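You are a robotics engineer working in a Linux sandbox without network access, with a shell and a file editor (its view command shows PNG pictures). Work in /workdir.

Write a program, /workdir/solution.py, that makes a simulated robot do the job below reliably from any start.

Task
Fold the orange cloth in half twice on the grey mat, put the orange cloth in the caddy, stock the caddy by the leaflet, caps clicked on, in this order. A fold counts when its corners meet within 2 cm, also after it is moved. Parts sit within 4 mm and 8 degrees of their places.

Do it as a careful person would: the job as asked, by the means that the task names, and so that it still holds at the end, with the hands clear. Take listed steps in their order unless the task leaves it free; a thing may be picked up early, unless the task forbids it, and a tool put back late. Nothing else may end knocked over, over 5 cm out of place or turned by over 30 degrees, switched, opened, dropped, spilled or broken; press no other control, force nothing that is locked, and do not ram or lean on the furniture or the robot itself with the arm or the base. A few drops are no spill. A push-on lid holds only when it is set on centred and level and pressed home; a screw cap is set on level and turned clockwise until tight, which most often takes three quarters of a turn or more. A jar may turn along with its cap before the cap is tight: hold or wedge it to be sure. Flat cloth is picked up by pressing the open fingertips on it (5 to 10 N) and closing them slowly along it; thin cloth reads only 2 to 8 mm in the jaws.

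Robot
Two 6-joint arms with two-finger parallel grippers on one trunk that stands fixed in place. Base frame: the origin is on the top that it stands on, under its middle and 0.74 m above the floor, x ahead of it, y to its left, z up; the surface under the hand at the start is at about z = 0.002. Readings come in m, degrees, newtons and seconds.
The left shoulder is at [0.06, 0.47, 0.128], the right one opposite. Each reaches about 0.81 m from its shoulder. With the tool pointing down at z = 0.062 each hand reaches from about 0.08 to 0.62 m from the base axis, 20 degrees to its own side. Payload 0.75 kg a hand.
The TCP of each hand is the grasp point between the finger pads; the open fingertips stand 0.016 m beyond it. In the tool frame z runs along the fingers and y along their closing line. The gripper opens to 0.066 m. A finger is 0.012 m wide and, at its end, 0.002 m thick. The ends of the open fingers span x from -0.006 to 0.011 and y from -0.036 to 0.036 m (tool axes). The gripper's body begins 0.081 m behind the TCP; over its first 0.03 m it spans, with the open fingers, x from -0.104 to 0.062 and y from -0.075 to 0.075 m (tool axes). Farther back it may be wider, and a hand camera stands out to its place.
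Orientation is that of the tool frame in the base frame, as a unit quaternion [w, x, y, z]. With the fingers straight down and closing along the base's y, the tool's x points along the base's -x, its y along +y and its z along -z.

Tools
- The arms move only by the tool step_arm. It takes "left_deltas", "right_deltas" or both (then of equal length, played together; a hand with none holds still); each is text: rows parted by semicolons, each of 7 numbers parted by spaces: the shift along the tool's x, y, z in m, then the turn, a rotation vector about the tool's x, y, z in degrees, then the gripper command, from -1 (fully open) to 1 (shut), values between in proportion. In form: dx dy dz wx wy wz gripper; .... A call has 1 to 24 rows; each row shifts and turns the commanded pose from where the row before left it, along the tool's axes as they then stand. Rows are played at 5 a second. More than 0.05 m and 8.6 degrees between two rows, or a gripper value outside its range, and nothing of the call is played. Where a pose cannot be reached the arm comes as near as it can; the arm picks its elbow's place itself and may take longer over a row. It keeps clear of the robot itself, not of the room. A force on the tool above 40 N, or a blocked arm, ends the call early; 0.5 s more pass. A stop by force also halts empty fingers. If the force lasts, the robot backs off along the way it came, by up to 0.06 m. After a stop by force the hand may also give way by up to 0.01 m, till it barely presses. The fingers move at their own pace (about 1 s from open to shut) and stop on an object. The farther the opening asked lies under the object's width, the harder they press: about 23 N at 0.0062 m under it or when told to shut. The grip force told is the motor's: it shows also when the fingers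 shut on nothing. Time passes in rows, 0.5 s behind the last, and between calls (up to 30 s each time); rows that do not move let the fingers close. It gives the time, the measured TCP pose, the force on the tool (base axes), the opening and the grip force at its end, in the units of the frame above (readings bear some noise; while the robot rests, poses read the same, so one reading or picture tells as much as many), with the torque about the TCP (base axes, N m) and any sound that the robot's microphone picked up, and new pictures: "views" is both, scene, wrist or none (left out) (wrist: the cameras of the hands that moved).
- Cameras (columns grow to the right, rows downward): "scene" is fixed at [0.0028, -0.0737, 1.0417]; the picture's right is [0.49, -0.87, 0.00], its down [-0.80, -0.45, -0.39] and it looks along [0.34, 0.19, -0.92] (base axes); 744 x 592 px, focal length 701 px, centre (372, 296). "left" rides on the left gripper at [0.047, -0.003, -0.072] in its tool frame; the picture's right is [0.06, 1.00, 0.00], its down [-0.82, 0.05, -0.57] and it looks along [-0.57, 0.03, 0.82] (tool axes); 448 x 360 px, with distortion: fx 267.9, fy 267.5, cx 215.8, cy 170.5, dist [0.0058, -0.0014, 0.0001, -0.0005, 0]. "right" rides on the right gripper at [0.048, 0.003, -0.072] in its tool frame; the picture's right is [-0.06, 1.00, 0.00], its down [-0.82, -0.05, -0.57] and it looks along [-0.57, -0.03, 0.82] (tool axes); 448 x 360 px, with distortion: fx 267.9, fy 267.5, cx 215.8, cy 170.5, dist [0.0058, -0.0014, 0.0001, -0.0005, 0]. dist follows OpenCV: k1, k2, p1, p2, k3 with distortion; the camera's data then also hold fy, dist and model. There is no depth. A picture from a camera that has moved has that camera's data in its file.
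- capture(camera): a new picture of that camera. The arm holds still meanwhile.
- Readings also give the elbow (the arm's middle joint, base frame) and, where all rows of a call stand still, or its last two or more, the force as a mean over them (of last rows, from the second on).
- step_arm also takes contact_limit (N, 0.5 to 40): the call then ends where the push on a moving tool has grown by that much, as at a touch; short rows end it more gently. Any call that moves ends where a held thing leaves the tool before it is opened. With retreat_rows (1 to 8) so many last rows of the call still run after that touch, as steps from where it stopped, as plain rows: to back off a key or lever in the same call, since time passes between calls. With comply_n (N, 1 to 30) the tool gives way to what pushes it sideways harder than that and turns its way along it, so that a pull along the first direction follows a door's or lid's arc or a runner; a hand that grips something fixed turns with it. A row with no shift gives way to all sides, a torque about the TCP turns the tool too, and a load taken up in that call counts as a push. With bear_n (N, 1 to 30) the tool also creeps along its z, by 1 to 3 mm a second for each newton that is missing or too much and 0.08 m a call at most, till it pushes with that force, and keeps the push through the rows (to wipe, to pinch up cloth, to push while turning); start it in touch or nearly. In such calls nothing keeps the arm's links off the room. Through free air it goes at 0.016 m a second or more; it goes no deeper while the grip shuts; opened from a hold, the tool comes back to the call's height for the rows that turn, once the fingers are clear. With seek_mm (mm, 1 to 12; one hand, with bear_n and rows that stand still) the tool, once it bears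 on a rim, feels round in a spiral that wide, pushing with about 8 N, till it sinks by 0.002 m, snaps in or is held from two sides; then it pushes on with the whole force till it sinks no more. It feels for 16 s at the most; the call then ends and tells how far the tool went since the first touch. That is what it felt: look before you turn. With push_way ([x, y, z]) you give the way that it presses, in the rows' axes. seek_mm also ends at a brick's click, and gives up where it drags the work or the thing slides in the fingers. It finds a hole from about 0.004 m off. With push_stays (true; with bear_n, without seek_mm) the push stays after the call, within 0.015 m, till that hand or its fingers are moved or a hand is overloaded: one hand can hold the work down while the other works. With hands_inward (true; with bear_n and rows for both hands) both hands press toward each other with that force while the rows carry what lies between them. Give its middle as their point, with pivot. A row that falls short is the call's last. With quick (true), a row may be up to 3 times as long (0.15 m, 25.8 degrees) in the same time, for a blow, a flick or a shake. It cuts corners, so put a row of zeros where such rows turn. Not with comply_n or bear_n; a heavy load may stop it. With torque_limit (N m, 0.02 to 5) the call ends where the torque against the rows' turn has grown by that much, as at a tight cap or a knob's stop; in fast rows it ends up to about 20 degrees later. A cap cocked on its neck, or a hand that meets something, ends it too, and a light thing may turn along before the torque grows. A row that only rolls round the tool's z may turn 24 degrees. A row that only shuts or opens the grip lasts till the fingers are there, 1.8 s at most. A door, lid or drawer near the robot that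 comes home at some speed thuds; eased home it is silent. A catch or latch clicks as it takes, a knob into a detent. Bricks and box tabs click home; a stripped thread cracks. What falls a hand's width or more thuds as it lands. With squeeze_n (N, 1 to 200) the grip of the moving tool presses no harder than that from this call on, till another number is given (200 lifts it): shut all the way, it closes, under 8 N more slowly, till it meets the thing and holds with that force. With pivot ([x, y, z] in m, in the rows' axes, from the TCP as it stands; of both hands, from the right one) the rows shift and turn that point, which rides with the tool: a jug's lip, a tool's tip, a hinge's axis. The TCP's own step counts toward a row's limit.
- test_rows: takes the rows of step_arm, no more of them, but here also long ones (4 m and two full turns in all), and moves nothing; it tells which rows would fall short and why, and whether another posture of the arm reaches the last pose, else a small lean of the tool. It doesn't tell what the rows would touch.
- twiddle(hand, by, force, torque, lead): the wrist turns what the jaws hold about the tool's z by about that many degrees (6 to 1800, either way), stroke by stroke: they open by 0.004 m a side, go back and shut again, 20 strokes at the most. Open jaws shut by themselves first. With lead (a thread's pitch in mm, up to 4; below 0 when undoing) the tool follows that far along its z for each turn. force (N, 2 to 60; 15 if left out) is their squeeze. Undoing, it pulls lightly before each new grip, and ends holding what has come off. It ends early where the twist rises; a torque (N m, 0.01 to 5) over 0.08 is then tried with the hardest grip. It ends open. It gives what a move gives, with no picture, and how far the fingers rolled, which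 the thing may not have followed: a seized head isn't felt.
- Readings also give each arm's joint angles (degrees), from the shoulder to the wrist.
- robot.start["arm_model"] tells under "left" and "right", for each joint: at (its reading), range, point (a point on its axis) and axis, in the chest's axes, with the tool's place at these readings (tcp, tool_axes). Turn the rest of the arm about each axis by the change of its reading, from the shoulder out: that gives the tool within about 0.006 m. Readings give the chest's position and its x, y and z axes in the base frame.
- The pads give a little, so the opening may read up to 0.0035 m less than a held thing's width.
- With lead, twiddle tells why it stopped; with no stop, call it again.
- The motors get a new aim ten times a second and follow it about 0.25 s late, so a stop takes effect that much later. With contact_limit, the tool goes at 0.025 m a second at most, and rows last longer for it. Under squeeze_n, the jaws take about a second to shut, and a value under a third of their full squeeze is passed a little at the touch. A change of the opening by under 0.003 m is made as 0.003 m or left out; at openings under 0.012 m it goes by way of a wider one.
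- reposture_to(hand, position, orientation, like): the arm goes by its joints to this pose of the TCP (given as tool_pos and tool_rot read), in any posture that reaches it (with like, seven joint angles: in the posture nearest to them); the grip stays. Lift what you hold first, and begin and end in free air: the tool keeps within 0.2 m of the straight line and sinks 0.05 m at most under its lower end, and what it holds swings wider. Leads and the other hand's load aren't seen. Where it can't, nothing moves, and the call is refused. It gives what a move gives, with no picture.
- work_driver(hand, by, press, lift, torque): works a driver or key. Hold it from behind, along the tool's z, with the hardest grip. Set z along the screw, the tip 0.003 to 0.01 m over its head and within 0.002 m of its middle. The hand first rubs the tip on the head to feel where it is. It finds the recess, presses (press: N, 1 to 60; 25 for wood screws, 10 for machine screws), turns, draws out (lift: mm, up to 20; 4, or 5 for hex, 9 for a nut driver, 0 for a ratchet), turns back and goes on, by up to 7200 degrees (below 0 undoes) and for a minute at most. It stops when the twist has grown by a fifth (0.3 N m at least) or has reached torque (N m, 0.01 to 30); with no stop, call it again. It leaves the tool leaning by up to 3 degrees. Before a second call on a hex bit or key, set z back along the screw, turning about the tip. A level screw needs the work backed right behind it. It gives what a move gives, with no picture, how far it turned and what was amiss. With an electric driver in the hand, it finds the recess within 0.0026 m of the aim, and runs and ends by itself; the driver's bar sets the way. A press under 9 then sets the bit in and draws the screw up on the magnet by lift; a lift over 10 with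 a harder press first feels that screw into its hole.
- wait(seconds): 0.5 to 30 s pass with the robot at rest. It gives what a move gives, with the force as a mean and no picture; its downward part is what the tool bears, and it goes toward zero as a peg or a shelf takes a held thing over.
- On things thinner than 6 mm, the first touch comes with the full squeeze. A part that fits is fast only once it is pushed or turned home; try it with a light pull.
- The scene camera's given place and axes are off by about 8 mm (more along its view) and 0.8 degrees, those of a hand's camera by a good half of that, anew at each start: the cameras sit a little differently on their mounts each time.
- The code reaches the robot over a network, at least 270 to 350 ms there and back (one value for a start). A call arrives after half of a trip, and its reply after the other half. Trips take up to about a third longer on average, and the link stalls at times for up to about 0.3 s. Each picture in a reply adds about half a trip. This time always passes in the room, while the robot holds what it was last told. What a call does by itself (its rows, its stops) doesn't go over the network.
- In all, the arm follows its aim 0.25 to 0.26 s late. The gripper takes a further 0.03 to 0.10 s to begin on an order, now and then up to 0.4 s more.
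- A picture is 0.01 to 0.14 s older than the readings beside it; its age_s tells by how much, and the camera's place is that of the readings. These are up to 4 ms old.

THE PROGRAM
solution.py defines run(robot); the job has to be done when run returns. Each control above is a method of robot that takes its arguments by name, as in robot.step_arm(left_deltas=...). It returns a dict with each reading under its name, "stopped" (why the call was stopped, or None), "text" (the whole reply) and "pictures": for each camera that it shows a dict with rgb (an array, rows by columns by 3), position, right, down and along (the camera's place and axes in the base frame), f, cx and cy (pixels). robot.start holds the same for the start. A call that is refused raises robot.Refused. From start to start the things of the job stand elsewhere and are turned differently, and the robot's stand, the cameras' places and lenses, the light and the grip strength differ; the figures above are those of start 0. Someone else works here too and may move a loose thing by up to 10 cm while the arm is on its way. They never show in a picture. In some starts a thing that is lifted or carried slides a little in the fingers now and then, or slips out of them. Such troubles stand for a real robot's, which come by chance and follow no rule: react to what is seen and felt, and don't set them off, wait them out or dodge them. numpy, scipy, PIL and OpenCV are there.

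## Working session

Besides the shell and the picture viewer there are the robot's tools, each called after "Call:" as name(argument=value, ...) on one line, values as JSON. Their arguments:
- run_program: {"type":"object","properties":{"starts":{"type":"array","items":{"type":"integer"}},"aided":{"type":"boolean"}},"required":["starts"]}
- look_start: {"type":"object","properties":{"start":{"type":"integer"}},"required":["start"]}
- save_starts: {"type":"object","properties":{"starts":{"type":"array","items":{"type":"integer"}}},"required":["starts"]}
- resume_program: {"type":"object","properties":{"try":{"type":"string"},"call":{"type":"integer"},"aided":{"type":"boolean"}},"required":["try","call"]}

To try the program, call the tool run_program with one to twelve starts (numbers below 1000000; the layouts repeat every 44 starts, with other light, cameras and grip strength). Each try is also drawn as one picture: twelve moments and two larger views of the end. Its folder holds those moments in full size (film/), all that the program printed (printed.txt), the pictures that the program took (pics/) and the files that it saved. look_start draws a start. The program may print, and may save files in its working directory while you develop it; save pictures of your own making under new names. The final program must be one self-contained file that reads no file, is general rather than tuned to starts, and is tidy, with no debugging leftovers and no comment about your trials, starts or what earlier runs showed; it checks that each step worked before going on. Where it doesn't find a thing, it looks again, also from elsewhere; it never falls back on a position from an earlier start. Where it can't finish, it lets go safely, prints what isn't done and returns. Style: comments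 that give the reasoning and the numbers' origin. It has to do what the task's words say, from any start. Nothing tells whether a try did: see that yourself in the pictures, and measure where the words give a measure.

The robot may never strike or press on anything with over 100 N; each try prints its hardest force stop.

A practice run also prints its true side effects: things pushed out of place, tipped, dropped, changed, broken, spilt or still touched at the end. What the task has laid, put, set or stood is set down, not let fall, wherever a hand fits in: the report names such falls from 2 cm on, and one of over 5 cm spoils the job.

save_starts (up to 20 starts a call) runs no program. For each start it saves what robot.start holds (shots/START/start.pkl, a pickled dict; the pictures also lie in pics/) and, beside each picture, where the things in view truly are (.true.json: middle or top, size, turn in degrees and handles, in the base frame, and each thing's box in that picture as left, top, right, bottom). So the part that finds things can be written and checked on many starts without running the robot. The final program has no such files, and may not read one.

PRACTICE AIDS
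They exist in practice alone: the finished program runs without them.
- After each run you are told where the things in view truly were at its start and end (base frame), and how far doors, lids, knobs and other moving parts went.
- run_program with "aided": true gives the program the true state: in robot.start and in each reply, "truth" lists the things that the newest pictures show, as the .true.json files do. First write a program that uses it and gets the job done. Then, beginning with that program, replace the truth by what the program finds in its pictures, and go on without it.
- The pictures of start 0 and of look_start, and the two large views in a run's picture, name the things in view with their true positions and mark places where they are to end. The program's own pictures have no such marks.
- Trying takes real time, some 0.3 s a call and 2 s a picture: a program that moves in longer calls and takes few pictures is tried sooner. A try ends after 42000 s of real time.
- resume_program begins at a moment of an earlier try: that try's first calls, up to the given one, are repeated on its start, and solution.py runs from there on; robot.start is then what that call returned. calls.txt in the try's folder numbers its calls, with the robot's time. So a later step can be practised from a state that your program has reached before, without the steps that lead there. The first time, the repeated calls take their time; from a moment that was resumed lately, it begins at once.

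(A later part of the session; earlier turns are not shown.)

```bash
cd /workdir; cat src/f_sheet.py
```

```text
# ---------------------------------------------------------------------------------------------
# Seeing the cloth
# ---------------------------------------------------------------------------------------------

SIDE = 0.278        # of the cloth, as it measures lying flat
CLOTH_Z = 0.004     # the top of one layer on the mat


class Sheet:
    """The cloth's outline as the views show it at the height of an edge that lies on the mat."""

    @classmethod
    def seen_in(cls, views, middle, z=CLOTH_Z):
        """The largest orange thing round this place, or None."""
        grid = Map(middle - 0.36, middle + 0.36, 0.001)
        masks, seen = zip(*(grid.warp(view, view.orange(), z) for view in views))
        share = (np.array(masks) * seen).sum(0) / np.maximum(np.sum(seen, 0), 1)
        found = blobs(share > 0.5, 5000)
        dbg_views(views)  #DBG
        return cls(grid, ndimage.binary_fill_holes(found[0]), share, np.any(seen, 0)) if found else None

    def __init__(self, grid, mask, share, seen):
        self.grid, self.mask, self.share = grid, mask, share
        self.unseen = np.sum(grow(mask, 3) & ~seen)
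        self.area = self.mask.sum() * self.grid.cell ** 2 / SIDE ** 2
        self.middle = self.grid.to_table(np.argwhere(self.mask).mean(0)[::-1], 0)
        rim = max(cv2.findContours(self.mask.astype(np.uint8), cv2.RETR_EXTERNAL, cv2.CHAIN_APPROX_NONE)[0], key=len)
        self.yaw = cv2.minAreaRect(rim)[2]
        # The outline runs anticlockwise, with a point for each mm.
        rim = ndimage.gaussian_filter1d(rim[::-1, 0].astype(float), 1, 0, mode="wrap")
        run = np.r_[0, np.cumsum(norm(np.diff(rim, axis=0)))]
        self.rim = self.grid.to_table(np.stack([np.interp(np.arange(run[-1]), run, c) for c in rim.T], 1), 0)

    def border(self, way):
        """The straight line along the side that faces about this way, as (point, outward heading)."""
        way += wrap(self.yaw - way, 90)
        offsets = self.rim - self.middle
        out, along = offsets @ toward(way), offsets @ toward(way + 90)
        keep = (out > 0) & (np.abs(along) < 0.75 * np.abs(along).max())
        fit = least_squares(lambda line: line[0] + line[1] * along[keep] - out[keep], [np.median(out[keep]), 0],
                            loss="cauchy", f_scale=0.001).x
        return self.middle + toward(way) * fit[0], way - np.degrees(np.arctan(fit[1]))

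    def frame(self, way):
        """Where the four borders meet, anticlockwise from the corner ahead and to the left."""
        lines = [self.border(way + 90 * k) for k in range(4)]
        normals = np.array([toward(h)[:2] for _, h in lines])
        reach = np.array([p @ toward(h) for p, h in lines])
        return np.array([at_height(np.linalg.solve(normals[[k, k - 3]], reach[[k, k - 3]]), 0) for k in range(4)])

    def shape(self, way):
        """The frame's sides, and how far each of its corners lies off the outline."""
        frame = self.frame(way)
        return norm(frame - np.roll(frame, -1, 0)), np.array([norm(self.nearest(p) - p) for p in frame])

    def shift_in(self, view, near):
        """How far a close view has the outline round this place shifted, or None if it is not there."""
        along = unit(np.roll(self.rim, -3, 0) - np.roll(self.rim, 3, 0))
        points = self.rim + UP * CLOTH_Z
        keep = np.flatnonzero((norm(self.rim - at_height(near, 0)) < 0.05) & view.sees(points))[::2]
        points, outward = points[keep], np.cross(along[keep], UP)
        i, found, _ = view.find_edges(points, along[keep], outward, -view.tealness, 18, 0.15)
        beyond = ((view.on_plane(found, CLOTH_Z) - points[i]) * outward[i]).sum(1)
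        # The second term keeps the shift from running along a straight edge.
        fit = least_squares(lambda shift: np.r_[outward[i, :2] @ shift - beyond, shift * 0.7], [0, 0],
                            loss="cauchy", f_scale=0.001)
        dbg("shift", (fit.x * 1e3).round(1), np.sum(np.abs(fit.fun[:-2]) < 0.003), len(keep))  #DBG
        return np.r_[fit.x, 0] if np.sum(np.abs(fit.fun[:-2]) < 0.003) >= 0.35 * len(keep) else None

    def still_in(self, view, near):
        """Whether a close view has most of the cloth round this place where it was."""
        points = self.grid.points(CLOTH_Z)[::2, ::2]
        inside = grow(self.mask, -5)[::2, ::2] & (norm(points - near) < 0.035) & view.sees(points)
        orange = sample(view.orange(), view.pixels(points[inside]), 0, False) > 0
        dbg("still", orange.sum(), inside.sum())  #DBG
        return orange.sum() >= 0.6 * inside.sum()

    def nearest(self, p):
        return self.rim[np.argmin(norm(self.rim - at_height(p, 0)))]

    def edge(self, p, way):
        """Where a line from p leaves the cloth, as a mean over the width of a pinch."""
        offsets = self.rim - at_height(p, 0)
        near = (np.abs(offsets @ toward(way + 90)) < 0.016) & (offsets @ toward(way) > 0)
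        return at_height(p, 0) + toward(way) * np.median(offsets[near] @ toward(way))

    def peaks(self):
        """Points of the outline that may be corners: (doubt, index in the outline, inward heading).

        A corner that lies free is sharp, square and at the same place in all views; the end of a
        fold is blunter, and as it stands higher the views disagree about it.
        """
        def chords(mm):
            return [unit(np.roll(self.rim, -sign * mm, 0) - self.rim) for sign in (1, -1)]

        def angles(mm):
            ahead, behind = chords(mm)
            return np.degrees(np.arctan2(np.cross(ahead, behind)[:, 2], (ahead * behind).sum(1))) % 360

        fine, mid, coarse = angles(5), angles(11), angles(22)
        disputed = ndimage.uniform_filter(4 * self.share * (1 - self.share), 21)
        result = []
        for k in np.flatnonzero((mid == ndimage.minimum_filter1d(mid, 31, mode="wrap")) & (mid < 145)):
            doubt = max(0, fine[k] - 105) + abs(mid[k] - 92) / 2 + abs(coarse[k] - 88) / 2
            doubt += 200 * sample(disputed, self.grid.to_cells(self.rim[k:k + 1]))[0]
            result.append((doubt, k, heading(sum(chords(22))[k])))
        return sorted(result)

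    def hems(self):
        """Pairs of peaks that may be the ends of one hem, as (doubt, [(corner, along the hem, across it)] * 2).

        Between neighbouring corners the outline is no longer than the hem and winds little; on
        its way to the opposite corner it has to get round a third one.
        """
        ways = np.roll(self.rim, -8, 0) - np.roll(self.rim, 8, 0)
        ways = np.degrees(np.arctan2(ways[:, 1], ways[:, 0]))
        winding = np.abs(wrap(np.roll(ways, -1) - ways))
        result = []
        for (doubt, i, inward), (other_doubt, j, other_inward) in itertools.permutations(self.peaks()[:8], 2):
            between_them = np.arange(i, i + (j - i) % len(self.rim)) % len(self.rim)
            chord = self.rim[j] - self.rim[i]
            if 0.1 < norm(chord) < SIDE + 0.012 and len(between_them) < 0.55 * len(self.rim):
                ends = (self.rim[i], inward - 45, inward + 45), (self.rim[j], other_inward + 45, other_inward - 45)
                askew = abs(wrap(ends[0][1] - heading(chord))) + abs(wrap(ends[1][1] - heading(-chord)))
                doubts = (doubt, other_doubt, askew / 6, winding[between_them[18:-18]].sum() / 5,
                          max(0, len(between_them) - 1000 * SIDE) / 2, 300 * max(0, 0.18 - norm(chord)))
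                dbg_hem(ends, doubts)  #DBG
                result.append((sum(doubts), ends))
        return sorted(result, key=lambda hem: hem[0])


def hems_in(view, near, outward):
    """How far out from a place the outline lies, and the hem of a layer on top that ends short of it.

    Seen from outside, that hem is a thin dark line. Both may run a little askew.
    """
    out, along = np.arange(-0.035, 0.025, 0.00025), np.arange(-0.035, 0.036, 0.001)[:, None]
    falls, lines = [], []
    for slope in np.arange(-0.2, 0.21, 0.02):
        points = near + (out + slope * along)[..., None] * toward(outward) + along[..., None] * toward(outward + 90)
        seen, pixels = view.sees(points), view.pixels(points)
        tealness, light = ((sample(image, pixels) * seen).sum(0) / np.maximum(seen.sum(0), 1) for image in (view.tealness, view.light))
        enough = ndimage.minimum_filter1d(seen.sum(0), 13) > 20
        falls.append((np.roll(tealness, -4) - np.roll(tealness, 4)) * enough)
        lines.append((np.minimum(np.roll(light, -5), np.roll(light, 5)) - light) * enough)
    outline = out[6 + np.argmax(np.max(falls, 0)[6:-6])]
    darkness = np.max(lines, 0) * (out < outline - 0.0025) * (out > max(out[6], outline - 0.028))
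    dbg("hems %.1f %.1f %.3f" % (outline * 1e3, out[darkness.argmax()] * 1e3, darkness.max()), np.sort(darkness[np.abs(out - out[darkness.argmax()]) > .003])[-1].round(3))  #DBG
    return outline, out[darkness.argmax()] if darkness.max() > 0.02 else outline


def work_place(world):
    """Where the cloth is spread: as far left as the mat, the caddy and the right hand's reach allow."""
    x, y, _ = world.pose("mat")[0]
    caddy = world.point("caddy", box_points(BLOCK[0], TRAY[1], 1))[:, 1].min()
    return np.array([x - 0.035, min(0.03, y + MAT_HALF[0] - 0.004, caddy - 0.02) - SIDE / 2 - 0.016, 0])


def look_at_cloth(arms, caddy_first=False):
    """Three views from nearly straight above, turned so that the fingers hide different parts.

    If they miss some of the cloth, more are added from round about.
    """
    arms.jaws.update(dict.fromkeys(SHOULDER, FULL_OPENING))
    place, tray, views = work_place(arms.world), arms.world.point("caddy", TRAY_MIDDLE), []
    on_mat = [("right", place + [*offset, 0]) for offset in ((0.03, 0), (0.03, 0.1), (0, -0.12), (-0.08, 0.03))]
    at_caddy = [("left", tray + [*offset, 0]) for offset in ((0, 0), (-0.1, -0.08))]
    for side, target in at_caddy + on_mat if caddy_first else on_mat + at_caddy:
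        others, fresh = {other: PARKED[other] for other in SHOULDER if other != side}, []
        for turn in (60, 0, -60):
            pose = looking_at(target, heading(target - SHOULDER[side]) + turn, -20, 0.245)
            if reachable(side, *pose):
                travel(arms, {side: pose, **({} if fresh else others)}, look=True)
                fresh.append(arms.view(side))
        arms.world.adjust(fresh, ("mat", "caddy"), CLOSE)
        views += fresh
        sheet = Sheet.seen_in(views, target)
        if sheet and sheet.unseen < 150:
            break
    if not sheet:
        raise Trouble("the cloth was not found")
    return sheet
```

```bash
cd /workdir; cat src/g_cloth.py
```

```text
# ---------------------------------------------------------------------------------------------
# Handling the cloth
# ---------------------------------------------------------------------------------------------

PINCH = 0.032       # a narrower pinch raises too low a pleat to hold
WEDGE = 0.062
# The headings along which the two folds are laid. They bring the corner that holds all four layers
# nearest to the left hand, which alone reaches the caddy.
STRIP_WAY, PACKET_WAY = 68, 182
LEANS = range(-30, 46, 5)
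BANKS = (0, -15, 15, -30, 30, -45, 45)


def raised(stance, z):
    """Poses with the lowest corner of the fingertips, which are 0.01 wide, at this height."""
    return {side: tip_pose(at_height(tip, z + 0.005 * abs(np.sin(np.radians(angles[1])))), angles)
            for side, (tip, angles) in stance.items()}


def one_step(poses):
    return {side: [pose] for side, pose in poses.items()}


def shifted(arms, side, shift):
    p, R = arms.pose(side)
    return p + shift, R


def rise(arms, sides, height=0.05):
    return arms.move_all({side: [shifted(arms, side, UP * 0.02), shifted(arms, side, UP * height)]
                          for side in sides}, step=0.012)


def downward(arms, side, force=5):
    """The options with which a call presses straight down; 5 N take hold of cloth."""
    return {"bear_n": force, "push_way": (-arms.pose(side)[1][2]).round(4).tolist()}


def lower(arms, stance, top):
    """Bring the fingertips to just over the cloth; the arms are too stiff to go further unfelt."""
    arms.move_all(one_step(raised(stance, top + 0.012)), step=0.01, rest=1)
    arms.settle(raised(stance, top + 0.008), 0.0015)
    arms.move_all(one_step(raised(stance, top + 0.004)), rest=1)


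def come_down(arms, sheet, stance, opening, top=CLOTH_Z, at_hems=False):
    """Lower the hands after a close look. Gives the stance as that mends it, or None if the cloth is gone.

    Only hands at a flat hem are mended: the camera looks aslant, and so misplaces what is raised.
    """
    arms.jaws.update(dict.fromkeys(stance, opening))
    travel(arms, raised(stance, top + 0.05), look=True)
    mended = {}
    for side, (tip, angles) in stance.items():
        view = arms.view(side)
        shift = sheet.shift_in(view, tip) if at_hems else 0
        if shift is None or not sheet.still_in(view, tip):
            dbg("## GONE")  #DBG
            return None
        mended[side] = tip + shift, angles
    lower(arms, mended, top)
    return mended


def slide(arms, side, shift):
    """Drag the layer on top by this much and lift off. The soft arm lags, so it is led on by its readings."""
    goal, opening = arms.tip(side) + shift, arms.jaws[side]
    for first in (True, False, False, False):
        short = at_height(goal - arms.tip(side), 0)
        if first or short @ unit(shift) > 0.002:
            track = arms.track({side: [shifted(arms, side, short + unit(shift) * 0.004)]}, 0.005)[side]
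            arms.play({side: [(arms.joints(side), opening)] * 4 * first + track + track[-1:]}, **downward(arms, side, 2))
    dbg("slid", (shift * 1e3).round(), ((arms.tip(side) - goal) * 1e3).round())  #DBG
    rise(arms, [side])


def holds_cloth(arms, side):
    """One layer reads 0.0012, a pleat 0.002 and more, and empty fingers less than 0.0005."""
    return arms.opening(side) > 0.001


def pinch(arms, side, place, inward, top, attempts=3):
    """Press and shut the lowered fingers. Where the edge slides out of them, they try further in."""
    (tip, angles), opening = place, arms.jaws[side]
    for attempt in range(attempts):
        if attempt:
            arms.jaws[side] = opening
            rise(arms, [side], 0.025)
            lower(arms, {side: (tip + toward(inward) * 0.003 * attempt, angles)}, top)
        arms.play({side: [(arms.joints(side), opening)] * 5}, squeeze_n=200, **downward(arms, side))
        # Under a limit to their squeeze the jaws shut within the one row.
        arms.play({side: [(arms.joints(side), 0)]}, squeeze_n=20, **downward(arms, side))
        dbg("pinch", side, arms.opening(side))  #DBG
        if holds_cloth(arms, side):
            return True
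    return False


def lift(arms, stance):
    """Lift the pinched cloth a little. Says whether all hands hold it; if not, all let go."""
    if all(holds_cloth(arms, side) for side in stance):
        arms.move_all(one_step(raised(stance, 0.04)), step=0.008, tied=True)
        if all(holds_cloth(arms, side) for side in stance):
            return True
    dbg("## MISS", [arms.opening(side) for side in stance])  #DBG
    arms.move_all(one_step(raised(stance, 0.014)), step=0.008, tied=True)
    let_go(arms, stance)
    return False


def take(arms, sheet, stance, opening, top=CLOTH_Z, at_hems=False):
    """Come down, pinch and lift. Says whether all hands hold the cloth."""
    stance = come_down(arms, sheet, stance, opening, top, at_hems)
    if not stance:
        return False
    for side, place in stance.items():
        pinch(arms, side, place, heading(sheet.middle - place[0]), top)
    return lift(arms, stance)


def let_go(arms, sides, opening=0.026):
    arms.set_jaws(dict.fromkeys(sides, opening), rows=2)
    rise(arms, sides)


def swung(before, after):
    """Routes from stance to stance. Two hands go round their middle, which keeps the cloth taut."""
    steps = np.linspace(0, 1, 7)
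    routes = {side: between(side, tip_pose(*before[side]), tip_pose(*after[side]), steps) for side in after}
    if len(routes) == 2:
        tips = [np.array([p + R @ TIP for p, R in routes[side]]) for side in SHOULDER]
        lines = tips[0] - tips[1]
        slack = (np.linspace(norm(lines[0]), norm(lines[-1]), len(steps)) - norm(lines))[:, None] * unit(lines)
        for side, sign in zip(SHOULDER, (1, -1)):
            routes[side] = [(p + sign * gap / 2, R) for (p, R), gap in zip(routes[side], slack)]
    return {side: route[1:] for side, route in routes.items()}


def lay(arms, plan, opening=0.026):
    """Follow a plan of plan_laying() and let go. If one hand loses the cloth, the other lays it down."""
    paces = [(0.015, 2), (0.015, 4)] + [(0.012, 0)] * (len(plan) - 4) + [(0.006, 1)]   # the rests calm its swing
    for k, (step, rest) in enumerate(paces, 1):
        routes = swung(plan[1], plan[2]) if k == 2 else {side: [tip_pose(*place)] for side, place in plan[k].items()}
        if not (arms.move_all(routes, step=step, rest=rest, tied=True)
                or arms.move_all({side: route[-1:] for side, route in routes.items()}, step=step, rest=rest, tied=True)):
            dbg("## STOP", arms.reply["stopped"])  #DBG
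            break
        dbg_leg(arms, k)  #DBG
    dbg("laid with", [arms.opening(side) for side in plan[0]], [arms.reply[side + "_contact_force"] for side in plan[0]])  #DBG
    let_go(arms, plan[0], opening)


def corner_choices(corner, along, across):
    """Pinches at a corner with the pleat along one edge, so that it sends no wave into the cloth."""
    tip = corner + toward(along) * 0.009 + toward(across) * (PINCH / 2 + 0.004)
    return [(2 * abs(off), tip, (along + flip + off, lean, 0))
            for flip in (0, 180) for off in range(-48, 49, 8) for lean in LEANS]


def edge_choices(edge, inward):
    """Pinches whose pleat runs inward from an edge."""
    return [(3 * abs(off), edge + toward(inward) * 0.01, (inward + flip + off, lean, 0))
            for flip in (0, 180) for off in (0, -6, 6, -12, 12) for lean in LEANS]


def margin_choices(edge, inward, inset, leans):
    """The same from outside, leaning so that only the fingertips' outer corners touch, at this inset."""
    return [(0, edge + toward(inward) * (inset + 0.005 * np.cos(np.radians(lean))), (inward, lean, 0)) for lean in leans]


def carried(room, before, tips, yaws):
    """The next stance: at these places, at about these yaws and tilted as need be.

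    No wrist may pass the end of its range: it would roll back the long way and wring the cloth.
    """
    choices = {}
    for side, (_, (yaw, *tilt)) in before.items():
        roll = wrist_roll(side, before[side]) - (yaws[side] - yaw)
        places = [(2 * abs(off) + np.hypot(lean - tilt[0], bank - tilt[1]), tips[side], (yaws[side] + off, lean, bank))
                  for off in (0, -12, 12, -24, 24) for lean in LEANS for bank in {tilt[1], *BANKS}]
        choices[side] = [choice for choice in places if abs(wrist_roll(side, choice[1:]) - roll) < 130]
    return best_stance(room, choices, 0)


def glide(length, drag):
    """Stops (way still to go, height) that brush a hanging cloth's hem on the mat and lay it down.

    The hands go further than they sink, by drag, which sweeps the hem back and pulls it straight.
    """
    return [(length + drag, length + 0.02), (length - 0.025, length - 0.03), (0.012, 0.03), (0, 0.014)]


def plan_laying(room, choices, opening, ends, turns, way, stops):
    """Stances that pinch the cloth, lift it straight up, turn it and go along way to the ends, or None."""
    for stance in good_stances(room, choices, opening, (0, 0.05)):
        yaws = {side: angles[0] for side, (_, angles) in stance.items()}
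        legs = [({side: at_height(tip, stops[0][1]) for side, (tip, _) in stance.items()}, yaws)]
        legs += [({side: at_height(end - toward(way) * back, z) for side, end in ends.items()},
                  {side: yaws[side] + turns[side] for side in stance}) for back, z in stops]
        plan = [stance]
        for tips, turned in legs:
            plan.append(plan[-1] and carried(room, plan[-1], tips, turned))
        dbg_plan(plan)  #DBG
        if plan[-1]:
            return plan
    return None
```

```bash
cd /workdir; cat src/g_fold.py; cat dev/hook.py
```

```text
# ---------------------------------------------------------------------------------------------
# Spreading and folding
# ---------------------------------------------------------------------------------------------

def spread(arms, room, sheet, handled):
    """Hang the cloth by two neighbouring corners and lay it out, so that it trails as it lay.

    Gives the way that it was laid, 1 for ahead and -1 for back, or 0 if no such corners are in reach.
    handled: where the last tries pinched it or left its held corners; others are tried first.
    """
    options = []
    for doubt, ends in sheet.hems():
        for (left, right), way in zip(itertools.permutations(ends), (-1, 1)):
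            turn = abs(wrap(heading(left[0] - right[0]) - 90))
            again = [sum(norm(corner - p) < 0.03 for p in handled) for corner, _, _ in ends]
            if turn < 100:
                options.append((doubt + turn / 10 + 30 * sum(again) + 150 * min(again), way, {"left": left, "right": right}))
    for doubt, way, corners in sorted((option for option in options if option[0] < 330), key=lambda option: option[0])[:6]:
        # The hem is held a little taut, and laid 0.02 beyond its place, which the tug takes back.
        ends = {side: work_place(room.world) + [way * (SIDE / 2 + 0.02), sign * (SIDE / 2 - 0.007), 0]
                for side, sign in zip(SHOULDER, (1, -1))}
        choices = {side: corner_choices(at_height(p, CLOTH_Z), along, across) for side, (p, along, across) in corners.items()}
        turns = {side: wrap(along - corners[side][1]) for side, along in zip(SHOULDER, (-90, 90))}
        plan = plan_laying(room, choices, PINCH, ends, turns, 90 - 90 * way, glide(SIDE - 0.03, 0.04))
        if plan:
            dbg_pair(doubt, corners, way)  #DBG
            if take(arms, sheet, plan[0], PINCH):
                lay(arms, plan, 0.034)
                handled[:] = ends.values()
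            else:
                handled += [corner for corner, _, _ in corners.values()]
            return way
    return 0


def toss(arms, room, sheet, count):
    """Hang the cloth by one point and draw it out over the mat, which turns other corners up."""
    place = work_place(room.world)
    points = [sheet.rim[k] + toward(inward) * 0.03 for _, k, inward in sheet.peaks()[:4]] + [sheet.middle]
    for way, p, side in itertools.product(np.roll([-60, 70, -90, 40], -count), points, ("right", "left")):
        choices = [(0, at_height(p, CLOTH_Z), (yaw, lean, 0)) for yaw in range(-180, 180, 20) for lean in LEANS]
        plan = plan_laying(room, {side: choices}, PINCH, {side: place + toward(way) * 0.13}, {side: 0}, way, glide(0.28, 0))
        if plan:
            dbg("## toss", side)  #DBG
            if take(arms, sheet, plan[0], PINCH):
                lay(arms, plan, 0.034)
            return
    raise Trouble("the cloth lies out of reach")


def tug(arms, room, sheet, way):
    """Draw the cloth by two corners ahead (way 1) or back (-1); that unrolls the hem which trails.

    Shut fingertips do it by friction, as a pinch would roll another hem. They also go apart as far
    as the corners are short of the cloth's width. Says whether the corners are in reach.
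    """
    frame = sheet.frame(0)
    outward = {"left": 90 - 45 * way, "right": 45 * way - 90}
    corners = {side: sheet.nearest(frame[k] + toward(outward[side]) * 0.02)
               for side, k in zip(SHOULDER, (0, 3) if way > 0 else (1, 2))}
    across = corners["left"] - corners["right"]
    apart = unit(across) * np.clip(SIDE + 0.001 - norm(across), 0, 0.03) / 2
    stance = best_stance(room, {side: [(0, at_height(p - toward(outward[side]) * 0.016, CLOTH_Z), (yaw, lean, 0))
                                       for yaw in range(0, 360, 20) for lean in LEANS]
                                for side, p in corners.items()}, 0, (0, 0.05))
    dbg_plan([stance])  #DBG
    if stance and come_down(arms, sheet, stance, 0):
        tracks = arms.track({side: [shifted(arms, side, toward(0) * way * 0.05 + apart * sign)]
                             for side, sign in zip(SHOULDER, (1, -1))}, 0.008)
        arms.play({side: [(arms.joints(side), 0)] * 4 + track + track[-1:] for side, track in tracks.items()}, bear_n=4)
        rise(arms, stance)
    return bool(stance)


def plan_fold(room, choices, middle, way, drag):
    """Both ends of the crease to be are pinched, so that the cloth hangs doubled, and it is laid down so.

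    The crease ends up through middle, facing that way.
    """
    line = choices["left"][0][1] - choices["right"][0][1]
    turn = wrap(way + 90 - heading(line), 180)
    ends = {side: middle + sign * rot_z(turn) @ line / 2 for side, sign in zip(SHOULDER, (1, -1))}
    return plan_laying(room, choices, PINCH, ends, dict.fromkeys(SHOULDER, turn), way, glide(SIDE / 2, drag))


def fold_first(arms, room, sheet):
    frame = sheet.frame(0)
    points = {side: (frame[near] + frame[far]) / 2
              for side, near, far in (("left", 1, 0), ("right", 2, 3))}
    choices = {}
    for side, other in itertools.permutations(points):
        inward = heading(points[other] - points[side])
        edge = sheet.edge(points[side] + toward(inward) * 0.05, inward + 180)
        choices[side] = edge_choices(at_height(edge, CLOTH_Z), inward)
    plan = plan_fold(room, choices, work_place(room.world) + [0.03, 0.1, 0], STRIP_WAY, 0.05)
    if plan and take(arms, sheet, plan[0], PINCH, at_hems=True):
        lay(arms, plan)


def bare_hem(arms, hem, crease, inward):
    """Slide the strip's upper layer back till the lower one shows 0.01 wide. Gives its hem, or None.

    The upper layer mostly overhangs by about 0.007. It is also slid a little toward the end that
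    will lie at the bottom, where it has the longest way round the second crease.
    """
    for attempt in range(4):
        arms.jaws["right"] = PINCH
        travel(arms, raised({"right": (hem + toward(inward) * 0.01, (inward, 20, 0))}, 0.045), look=True)
        outline, upper = hems_in(arms.view("right"), hem, inward + 180)
        if outline - upper > 0.008:
            return hem - toward(inward) * outline
        back = 0.011 - outline + upper if outline > upper else 0.007 if attempt else 0.014
        stance = {"right": (crease + toward(inward) * -0.035, (inward, 10, 0))}
        arms.jaws["right"] = FULL_OPENING
        travel(arms, raised(stance, 0.04))
        lower(arms, stance, 0.007)
        slide(arms, "right", toward(inward) * back + toward(inward + 90) * 0.004 * (attempt == 0))
        dbg_rel(arms, "slid")  #DBG
    return None


def fold_second(arms, room, sheet):
    """A pinch takes only the layer on top, so the open side is held by the lower layer's bared hem.

    Drawn outward, that pleat runs across the strip, and the upper layer rides on it. The left hand
    takes its end by the very edge; further in it would gather more of the upper layer than of the lower.
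    """
    frame = sheet.frame(STRIP_WAY)
    open_side, closed_side = (frame[1] + frame[2]) / 2, (frame[0] + frame[3]) / 2
    inward = heading(closed_side - open_side)
    hem, crease = (at_height(sheet.edge(p - toward(way) * 0.05, way), CLOTH_Z)
                   for p, way in ((open_side, inward + 180), (closed_side, inward)))
    dbg_rel(arms, "start", inward)  #DBG
    hem = bare_hem(arms, hem, crease, inward)
    if hem is None:
        return
    dbg_ends(arms, frame[1:3], [inward - 45, inward + 45], "end")  #DBG
    draw = toward(inward) * -0.025
    choices = {"left": margin_choices(crease + draw, inward + 180, -0.004, range(15, 50, 5)),
               "right": margin_choices(hem + draw, inward, 0.003, (20,))}
    plan = plan_fold(room, choices, work_place(room.world) + [-0.1, 0.06, 0], PACKET_WAY, 0.07)
    if not plan:
        return
    left, right = ({side: plan[0][side]} for side in SHOULDER)
    before = {side: (tip - draw, angles) for side, (tip, angles) in plan[0].items()}
    arms.jaws.update(left=0.04, right=PINCH)
    travel(arms, raised(before, 0.05))
    lower(arms, {"right": before["right"]}, 0.003)
    dbg_snap(arms, "down")  #DBG
    if pinch(arms, "right", before["right"], inward, 0.003, 1):
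        arms.move_all(one_step(raised({"right": before["right"]}, 0.012)), tied=True)
        arms.move_all(one_step(raised(right, 0.025)), step=0.006, rest=1, tied=True)
        dbg_snap(arms, "pulled"); dbg_rel(arms, "pulled")  #DBG
        arms.move_all(one_step(raised(left, 0.05)), look=True)
        dbg_snap(arms, "L hover", "left")  #DBG
        lower(arms, left, 0.005)
        pinch(arms, "left", left["left"], inward + 180, 0.005, 4)
        dbg_rel(arms, "L shut")  #DBG
    if lift(arms, plan[0]):
        lay(arms, plan)
    dbg_rel(arms, "laid", PACKET_WAY - 90)  #DBG


def flaws(sheet, way, length, width):
    """How far the sides are off a rectangle's, and how far its corners lie off the outline."""
    sides, gaps = sheet.shape(way)
    return sides - [length, width, length, width], gaps


def is_flat(sheet):
    sides, gaps = flaws(sheet, 0, SIDE, SIDE)
    return sheet.area > 0.98 and np.abs(sides - 0.002).max() < 0.007 and gaps.max() < 0.008


def is_strip(sheet):
    sides, gaps = flaws(sheet, STRIP_WAY, SIDE / 2 + 0.003, SIDE)
    return 0.48 < sheet.area < 0.57 and np.abs(sides - [0, 0.004, 0, 0.004]).max() < 0.018 and gaps.max() < 0.017


def is_packet(sheet):
    sides, gaps = flaws(sheet, PACKET_WAY, SIDE / 2, SIDE / 2)
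    return 0.23 < sheet.area < 0.3 and np.abs(sides).max() < 0.014 and gaps.max() < 0.014


def flatten(arms, room, count):
    """Spread and tug the cloth till it lies flat and square. Gives it as it then lies."""
    way, areas, handled = 0, [], []
    for _ in range(14):
        sheet = look_at_cloth(arms)
        dbg_look(arms, sheet, 0)  #DBG
        if is_flat(sheet):
            return sheet
        # Tugs go to and fro, the first against the way it was laid, as long as two of them gain anything.
        areas.append(sheet.area)
        if way and sheet.area > 0.86 and (len(areas) < 4 or len(areas) < 6 and areas[-1] > areas[-3] + 0.015):
            way = -way
            if tug(arms, room, sheet, way):
                continue
        way, areas = spread(arms, room, sheet, handled), []
        if not way:
            toss(arms, room, sheet, next(count))
    raise Trouble("the cloth could not be spread")


def is_stowed(sheet, world):
    """Whether it lies within the tray's walls, still about a quarter of the cloth in size."""
    beyond = np.abs(world.own("caddy", sheet.rim) - TRAY_MIDDLE)[:, :2] - TRAY_HALF
    dbg("beyond", beyond.max(0))  #DBG
    return beyond.max() < 0.01 and 0.19 < sheet.area < 0.31


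def stow(arms, room, sheet):
    """Carry the packet by the corner where both creases meet, and lay it along a diagonal of the tray.

    The fingers close on that corner from outside, so no layer is dragged over another, and the
    four free corners all hang straight below it.
    """
    _, free, _, closed = sheet.frame(PACKET_WAY)
    diagonal, inset = heading(closed - free), 0.024
    length = norm(closed - free) - inset
    choices = [(abs(off), at_height(closed - toward(diagonal) * inset, MAT_TOP), (diagonal + flip + off, lean, 0))
               for flip in (0, 180) for off in (0, -10, 10) for lean in LEANS]
    first = wrap(heading(room.world.pose("caddy")[1][:, 0]) + 45 - diagonal, 90)
    for turn in sorted(first + np.array([-90, 0, 90]), key=abs):
        end = room.world.point("caddy", TRAY_MIDDLE) + toward(diagonal + turn) * (length - 0.103)
        stops = [(length + 0.015, length + 0.07)] + glide(length, 0.015)
        plan = plan_laying(room, {"left": choices}, WEDGE, {"left": end}, {"left": turn}, diagonal + turn, stops)
        if plan:
            travel(arms, {"right": PARKED["right"]})
            if take(arms, sheet, plan[0], WEDGE, MAT_TOP):
                lay(arms, plan)
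            return


def fold_and_stow(arms, room):
    """Each step starts from what a look finds; after a poor one the cloth is spread out again."""
    count = itertools.count()
    for _ in range(1):
        sheet = flatten(arms, room, count)
        for lies_ready, step in ((is_flat, fold_first), (is_strip, fold_second), (is_packet, stow)):
            for _ in range(3):
                if lies_ready(sheet):
                    step(arms, room, sheet)
                    sheet = look_at_cloth(arms, step is stow)
                    dbg_look(arms, sheet, [fold_first, fold_second, stow].index(step) + 1)  #DBG
                    if step is fold_second: dbg_ends(arms, sheet.frame(PACKET_WAY)[1:2], [PACKET_WAY - 45], 'free')  #DBG
                    if step is stow and is_stowed(sheet, room.world):
                        return
        break  #DBG
        toss(arms, room, sheet, next(count))
    raise Trouble("the cloth is not folded and in the caddy")
# ---- dev only ----
import pickle, os, sys, time, traceback
np.set_printoptions(precision=4, suppress=True, linewidth=220)
LOG = []; TAG = ['']; OFF = [0]
def dbg(*a):
    with open('dbg.txt', 'a') as f: print(*a, file=f)
def dbg_tag(t): TAG[0] = t; dbg('##', t)
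def dbg_img(name, im):
    os.makedirs('dbg', exist_ok=True); cv2.imwrite('dbg/%03d_%s.jpg' % (len(LOG) - 1, name), im)
def dbg_move(arms, tracks, options):
    r = arms.reply; LOG[-1][1]['_state'] = arms.world.state.copy()
    extra = [l for l in r['text'].split('\n') if not l.startswith(('left_', 'right_', 'chest', 'left joints', 'right joints', 'time_s', 'truth', 'stops so far'))]
    g=hands_gap({s:arms.pose(s) for s in SHOULDER})
    if g<.012:dbg('## GAP %.0f'%(g*1e3))
    for s in tracks:
        dbg('%3d %4.0f' % (len(LOG) - 1, r['time_s']), s[0], 'n%d' % len(tracks[s]), np.round(arms.tip(s), 4), 'e', np.round(difference(arms.pose(s), arms.world.tool_pose(s, tracks[s][-1][0])), 1), 'F', r[s + '_contact_force'], 'op', r[s + '_opening'], r[s + '_grasp_force'], options or '', str(extra)[:300] if extra else '')
def dbg_truth(name):
    for _, r in LOG[::-1]:
        for t in r.get('truth', []):
            if t['name'] == name: return t
class Rec:
    def __init__(s, robot):
        s.r = robot; s.start = robot.start; s.Refused = robot.Refused; LOG.append(('start', dict(robot.start)))
    def __getattr__(s, name):
        def f(**k):
            r = getattr(s.r, name)(**k); d = dict(r); d['_call'] = (name, k); LOG.append((TAG[0], d)); return r
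        return f
def dbg_key(r): return tuple(np.round(np.r_[r['time_s'], r['left_tool_pos'], r['right_tool_pos']], 4).tolist())
def dbg_save(name, arms, **extra):
    """state for resuming at the present call"""
    a = {k: v for k, v in vars(arms).items() if k not in ('robot', 'world', 'reply')}
    pickle.dump((dbg_key(arms.reply), dict(vars(arms.world)), a, extra), open('state_%s_%d.pkl' % (name, OFF[0] + len(LOG) - 1), 'wb'))
    dbg('saved', name, OFF[0] + len(LOG) - 1, arms.reply['time_s'])
def dbg_resume(robot):
    """arms, extra for a resumed try, or None"""
    import glob
    if robot.start['time_s'] == 0: return None
    key = np.array(dbg_key(robot.start)); best = None
    for f in glob.glob('/workdir/runs/*/state_*.pkl'):
        try: k, w, a, extra = pickle.load(open(f, 'rb'))
        except Exception: continue
        d = np.abs(np.array(k) - key) @ np.r_[0.001, np.ones(6)]
        if best is None or d < best[0]: best = d, f, w, a, extra
    d, f, w, a, extra = best; dbg('resumed', f, d); OFF[0] = int(f[:-4].split('_')[-1])
    world = World(); vars(world).update(w); arms = Arms(robot, world); vars(arms).update({k: v for k, v in a.items() if k not in ('told', 'lead')})
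    return arms, extra
def dbg_begin(robot):
    got = dbg_resume(robot)
    if got: return got[0]
    arms = Arms(robot, World()); survey(arms); w = arms.world
    for s in SHOULDER: dbg(s, np.round(w.arm(s), 1))
    for t, n in (('mat', 'grey mat'), ('caddy', 'teal cleaning caddy')): dbg(t, w.pose(t)[0], heading(w.pose(t)[1][:, 0]), dbg_truth(n))
    dbg_save('survey', arms); return arms
def dev_run(robot, main):
    try: main(Rec(robot))
    except Exception: dbg(traceback.format_exc()); print(traceback.format_exc().split("\n")[-2][-120:])
    finally:
        for _, r in LOG:
            if 'pictures' in r: r['pictures'] = {c: {**P, 'rgb': None, 'png': cv2.imencode('.png', P['rgb'])[1]} for c, P in r['pictures'].items()}
        pickle.dump(LOG, open('log.pkl', 'wb'))
LIKE = []
def dbg_like(*a): LIKE.append(a)
SH=dict(zip(['bottle','blower','tube','pot','blue cap','black cap','lid'],['white spray bottle','red air blower','yellow swab tube','green putty pot','blue bottle cap','black tube cap','green pot lid']))
def dbg_name(): return os.getcwd().split('/')[-1].replace('start','')
def dbg_part(v,poses,tag):
    if not LOG:return
    im=cv2.resize(np.ascontiguousarray(v.rgb[...,::-1]),None,fx=2,fy=2,interpolation=cv2.INTER_CUBIC)
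    P=[PARTS[n].outline(v,p)[0] for n,p in poses]+[v.world.point('caddy',e.at) for e in(CADDY_EDGES,RIM_EDGES)];P=np.vstack(P)
    for p in v.pixels(P)[v.depth(P)>.02]:cv2.circle(im,tuple(np.clip((p+.5)*2-.5,-1e4,1e4).round().astype(int).tolist()),2,(255,0,255),-1)
    cv2.putText(im,dbg_name()+' %d '%(len(LOG)-1)+tag,(3,40),0,1.4,(0,255,255),3);dbg_img('P_'+tag.replace(' ',''),im)
def dbg_lost(arms,name,load):
    dbg('## LOST',name,'held' if load else 'pick',arms.reply['stopped'])
    if 'truth' in LOG[0][1]:arms.robot.capture(camera='scene');dbg(dbg_truth(SH[name]))
def dbg_result(arms,room,name):
    if 'truth' not in LOG[0][1]:return
    arms.robot.capture(camera='left');t=dbg_truth(SH[name]);c=dbg_truth('teal cleaning caddy');own=(np.array(t['centre'])-c['centre'])@rot_z(c['yaw'])
    dbg('## RESULT',name,((np.r_[own[:2],t['foot_top_z'][0]]-room.stocked[name])*1e3).round(1),t['tilt'],'caddy',c['centre'][:2],c['yaw'])
def dbg_held(arms,load,own=None):
    v=arms.view('left');dbg_part(v,[(load.name,load.pose(v.tool))],'held '+load.name)
    if 'truth' not in LOG[0][1]:return
    t=dbg_truth(SH[load.name]);c=dbg_truth('teal cleaning caddy');f=load.pose(arms.pose('left'))[0]
    tp=arms.world.point('caddy',(at_height(np.array(t['centre'])-c['centre'],0))@rot_z(c['yaw']))
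    d=(at_height(tp,t['foot_top_z'][0])-f)@arms.pose('left')[1]
    dbg('true',(d*1e3).round(1),t['tilt'],'' if own is None else ('off',((tp-arms.world.point('caddy',own))@arms.pose('left')[1]*1e3)[:2].round(1).tolist()))
def dbg_at(arms,load,aim,f=''):
    dbg("at",f,((load.pose(arms.pose(HAND))[0]-aim)@arms.pose(HAND)[1]*[1e3,1e3,-1e3]).round(1),arms.reply["left_contact_force"][2],(arms.reply["stopped"] or "")[:12],arms.snaps)
HEMS=[]
def dbg_hem(e,d):HEMS.append((e,d))
VIEWS=[[]];CORN=[None]
def dbg_views(v):VIEWS[0]=v
def dbg_shift(arms):
    t=dbg_truth('grey mat');p,R=arms.world.pose('mat');A=rot_z(wrap(heading(R[:,0])-90,180))
    return lambda q:at_height(p+A@(np.array(q)-t['top']),q[2])
def dbg_corners(arms):
    t=dbg_truth('orange cloth')
    if not t:return np.zeros((0,3))
    f=dbg_shift(arms);c=CORN[0]=np.array([f(q) for q in t['own_corners']])
    dbg('cloth',(c*1e3).round().astype(int).tolist(),t['lies_open'],t['top_z'],'sides',(norm(c-np.roll(c,1,0))*1e3).round().astype(int),'diag',(norm(c[:2]-c[2:])*1e3).round().astype(int))
    return c
def dbg_pair(d,corners,way=0):
    c=CORN[0];f=lambda p:'?' if c is None else (lambda d:str(d.argmin()) if d.min()<.012 else '%d~'%d.argmin() if d.min()<.03 else 'x')(norm(c[:,:2]-p[:2]))
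    dbg('## pair','%d%s'%(d,'b' if way<0 else 'f'),'-'.join(f(v[0]) for v in corners.values()))
def dbg_plan(x):dbg('plan',[{s[0]:np.round(np.r_[st[s][0][:2]*1e3,wrap(st[s][1][0]),st[s][1][1:]]).astype(int).tolist() for s in st} if st else None for st in x])
def dbg_look(arms,sh,folds,way=None):
    tag=['heap' if len([1 for t,_ in LOG if t])==0 else 'laid','strip','packet','tray'][folds];dbg_tag(tag);c=dbg_corners(arms)
    sides,gaps=sh.shape([0,STRIP_WAY,PACKET_WAY,PACKET_WAY][folds]);m=''
    if len(c) and folds:
        D=norm(c[:,None]-c);m='MIS %d'%(1e3*(np.sort(D,1)[:,1].max() if folds==1 else D.max()))
    dbg('sheet %s %.3f'%(tag,sh.area),(sides*1e3).round().astype(int).tolist(),(gaps*1e3).round().astype(int).tolist(),m,'unseen',sh.unseen)
    dbg_sheet(sh,c,tag,.19 if folds<2 else .12);dbg_save(tag,arms)
def dbg_sheet(sh,c,tag,half=.19):
    cell=half/300;u=np.arange(half,-half,-cell)[:600];m=sh.middle;X,Y=np.meshgrid(m[0]+u,m[1]+u,indexing='ij');P=np.stack([X,Y,X*0+.004],-1)
    acc=np.zeros((600,600,3));n=np.zeros((600,600,1))
    for v in VIEWS[0]:
        px=v.pixels(P).astype(np.float32);im=cv2.remap(np.ascontiguousarray(v.rgb[...,::-1]),px[...,0],px[...,1],cv2.INTER_CUBIC);s=v.sees(P)[...,None];acc+=im*s;n+=s
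    im=(acc/np.maximum(n,1)).astype(np.uint8);f=lambda p:(int((m[1]+half-p[1])/cell),int((m[0]+half-p[0])/cell))
    for k,p in enumerate(c):cv2.circle(im,f(p),4,(0,255,0),2);cv2.putText(im,str(k),f(p),0,1,(255,255,255),2)
    cv2.putText(im,dbg_name()+' '+tag,(3,40),0,1.4,(0,255,255),3);dbg_img('S_'+tag,im)

FILM=[0]
def dbg_leg(arms,k):
    if not FILM[0]:return
    r=arms.robot.capture(camera='scene');P=r['pictures']['scene'];t=dbg_truth('orange cloth');c=np.array(t['own_corners']);D=norm(c[:,None]-c)
    m=np.array(t['centre'])-P['position'];u=int(P['cx']+P['f']*(m@P['right'])/(m@P['along']));v=int(P['cy']+P['f']*(m@P['down'])/(m@P['along']))
    im=np.pad(P['rgb'][...,::-1],((200,200),(200,200),(0,0)))[v+90:v+310,u+90:u+310];im=cv2.resize(np.ascontiguousarray(im),(600,600),interpolation=cv2.INTER_CUBIC)
    cv2.putText(im,'leg%d %d'%(k,D.max()*1e3),(3,40),0,1.4,(0,255,255),3);dbg_img('S_leg',im);dbg('leg',k,(c*1e3).round().astype(int).tolist(),[(arms.tip(s)*1e3).round().astype(int).tolist() for s in SHOULDER])
def variant(V):
    """next variant of a batch of resumes"""
    try:k=int(open('/workdir/dev/count').read())
    except Exception:k=0
    open('/workdir/dev/count','w').write(str(k+1));dbg('pinch variant',V[k%len(V)]);return V[k%len(V)]

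def dbg_snap(arms,name,side='right'):
    im=cv2.resize(np.ascontiguousarray(arms.view(side).rgb[0:300,70:370,::-1]),(600,600),interpolation=cv2.INTER_CUBIC);cv2.putText(im,dbg_name()+' '+name,(3,40),0,1.4,(0,255,255),3);dbg_img('T_'+name.replace(' ',''),im)
REL={}
def dbg_rel(arms,tag,inward=None):
    """corners as upper 1, lower 1, lower 2, upper 2: outward, along, up"""
    if 'truth' not in LOG[0][1]:return
    arms.robot.capture(camera='scene');c=np.array(dbg_truth('orange cloth')['own_corners'])
    if inward is not None:REL['u']=-toward(inward)
    u=REL['u'];v=np.cross(UP,u)
    if tag=='start':
        a=[k for k in range(4) if c[k]@v>c.mean(0)@v];pairs=[(k,[j for j in((k+1)%4,(k-1)%4) if j not in a][0]) for k in a];pairs.sort(key=lambda p:-c[list(p),2].sum()-.3*(c[list(p)]@u).sum())
        REL['k']=[pairs[0][0],pairs[1][0],pairs[1][1],pairs[0][1]]
    c=c[REL['k']]
    if inward is not None:REL['o']=c[1:3].mean(0)
    o=REL['o'];dbg('rel',tag,(np.c_[(c-o)@u,(c-o)@v,c[:,2]]*1e3).round().astype(int).tolist())
def dbg_ends(arms,points,ways,tag):
    for p,way in zip(points,ways):
        R=tool_rot(way,0);cam=at_height(p,.13)-toward(way)*.045;pose=cam-R@[.047,0,-.072],R;arms.jaws['right']=FULL_OPENING
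        if reachable('right',*pose):
            travel(arms,{'right':pose},look=True);dbg_snap(arms,tag);LOG[-1][1]['_end']=(tag,p,way)
```

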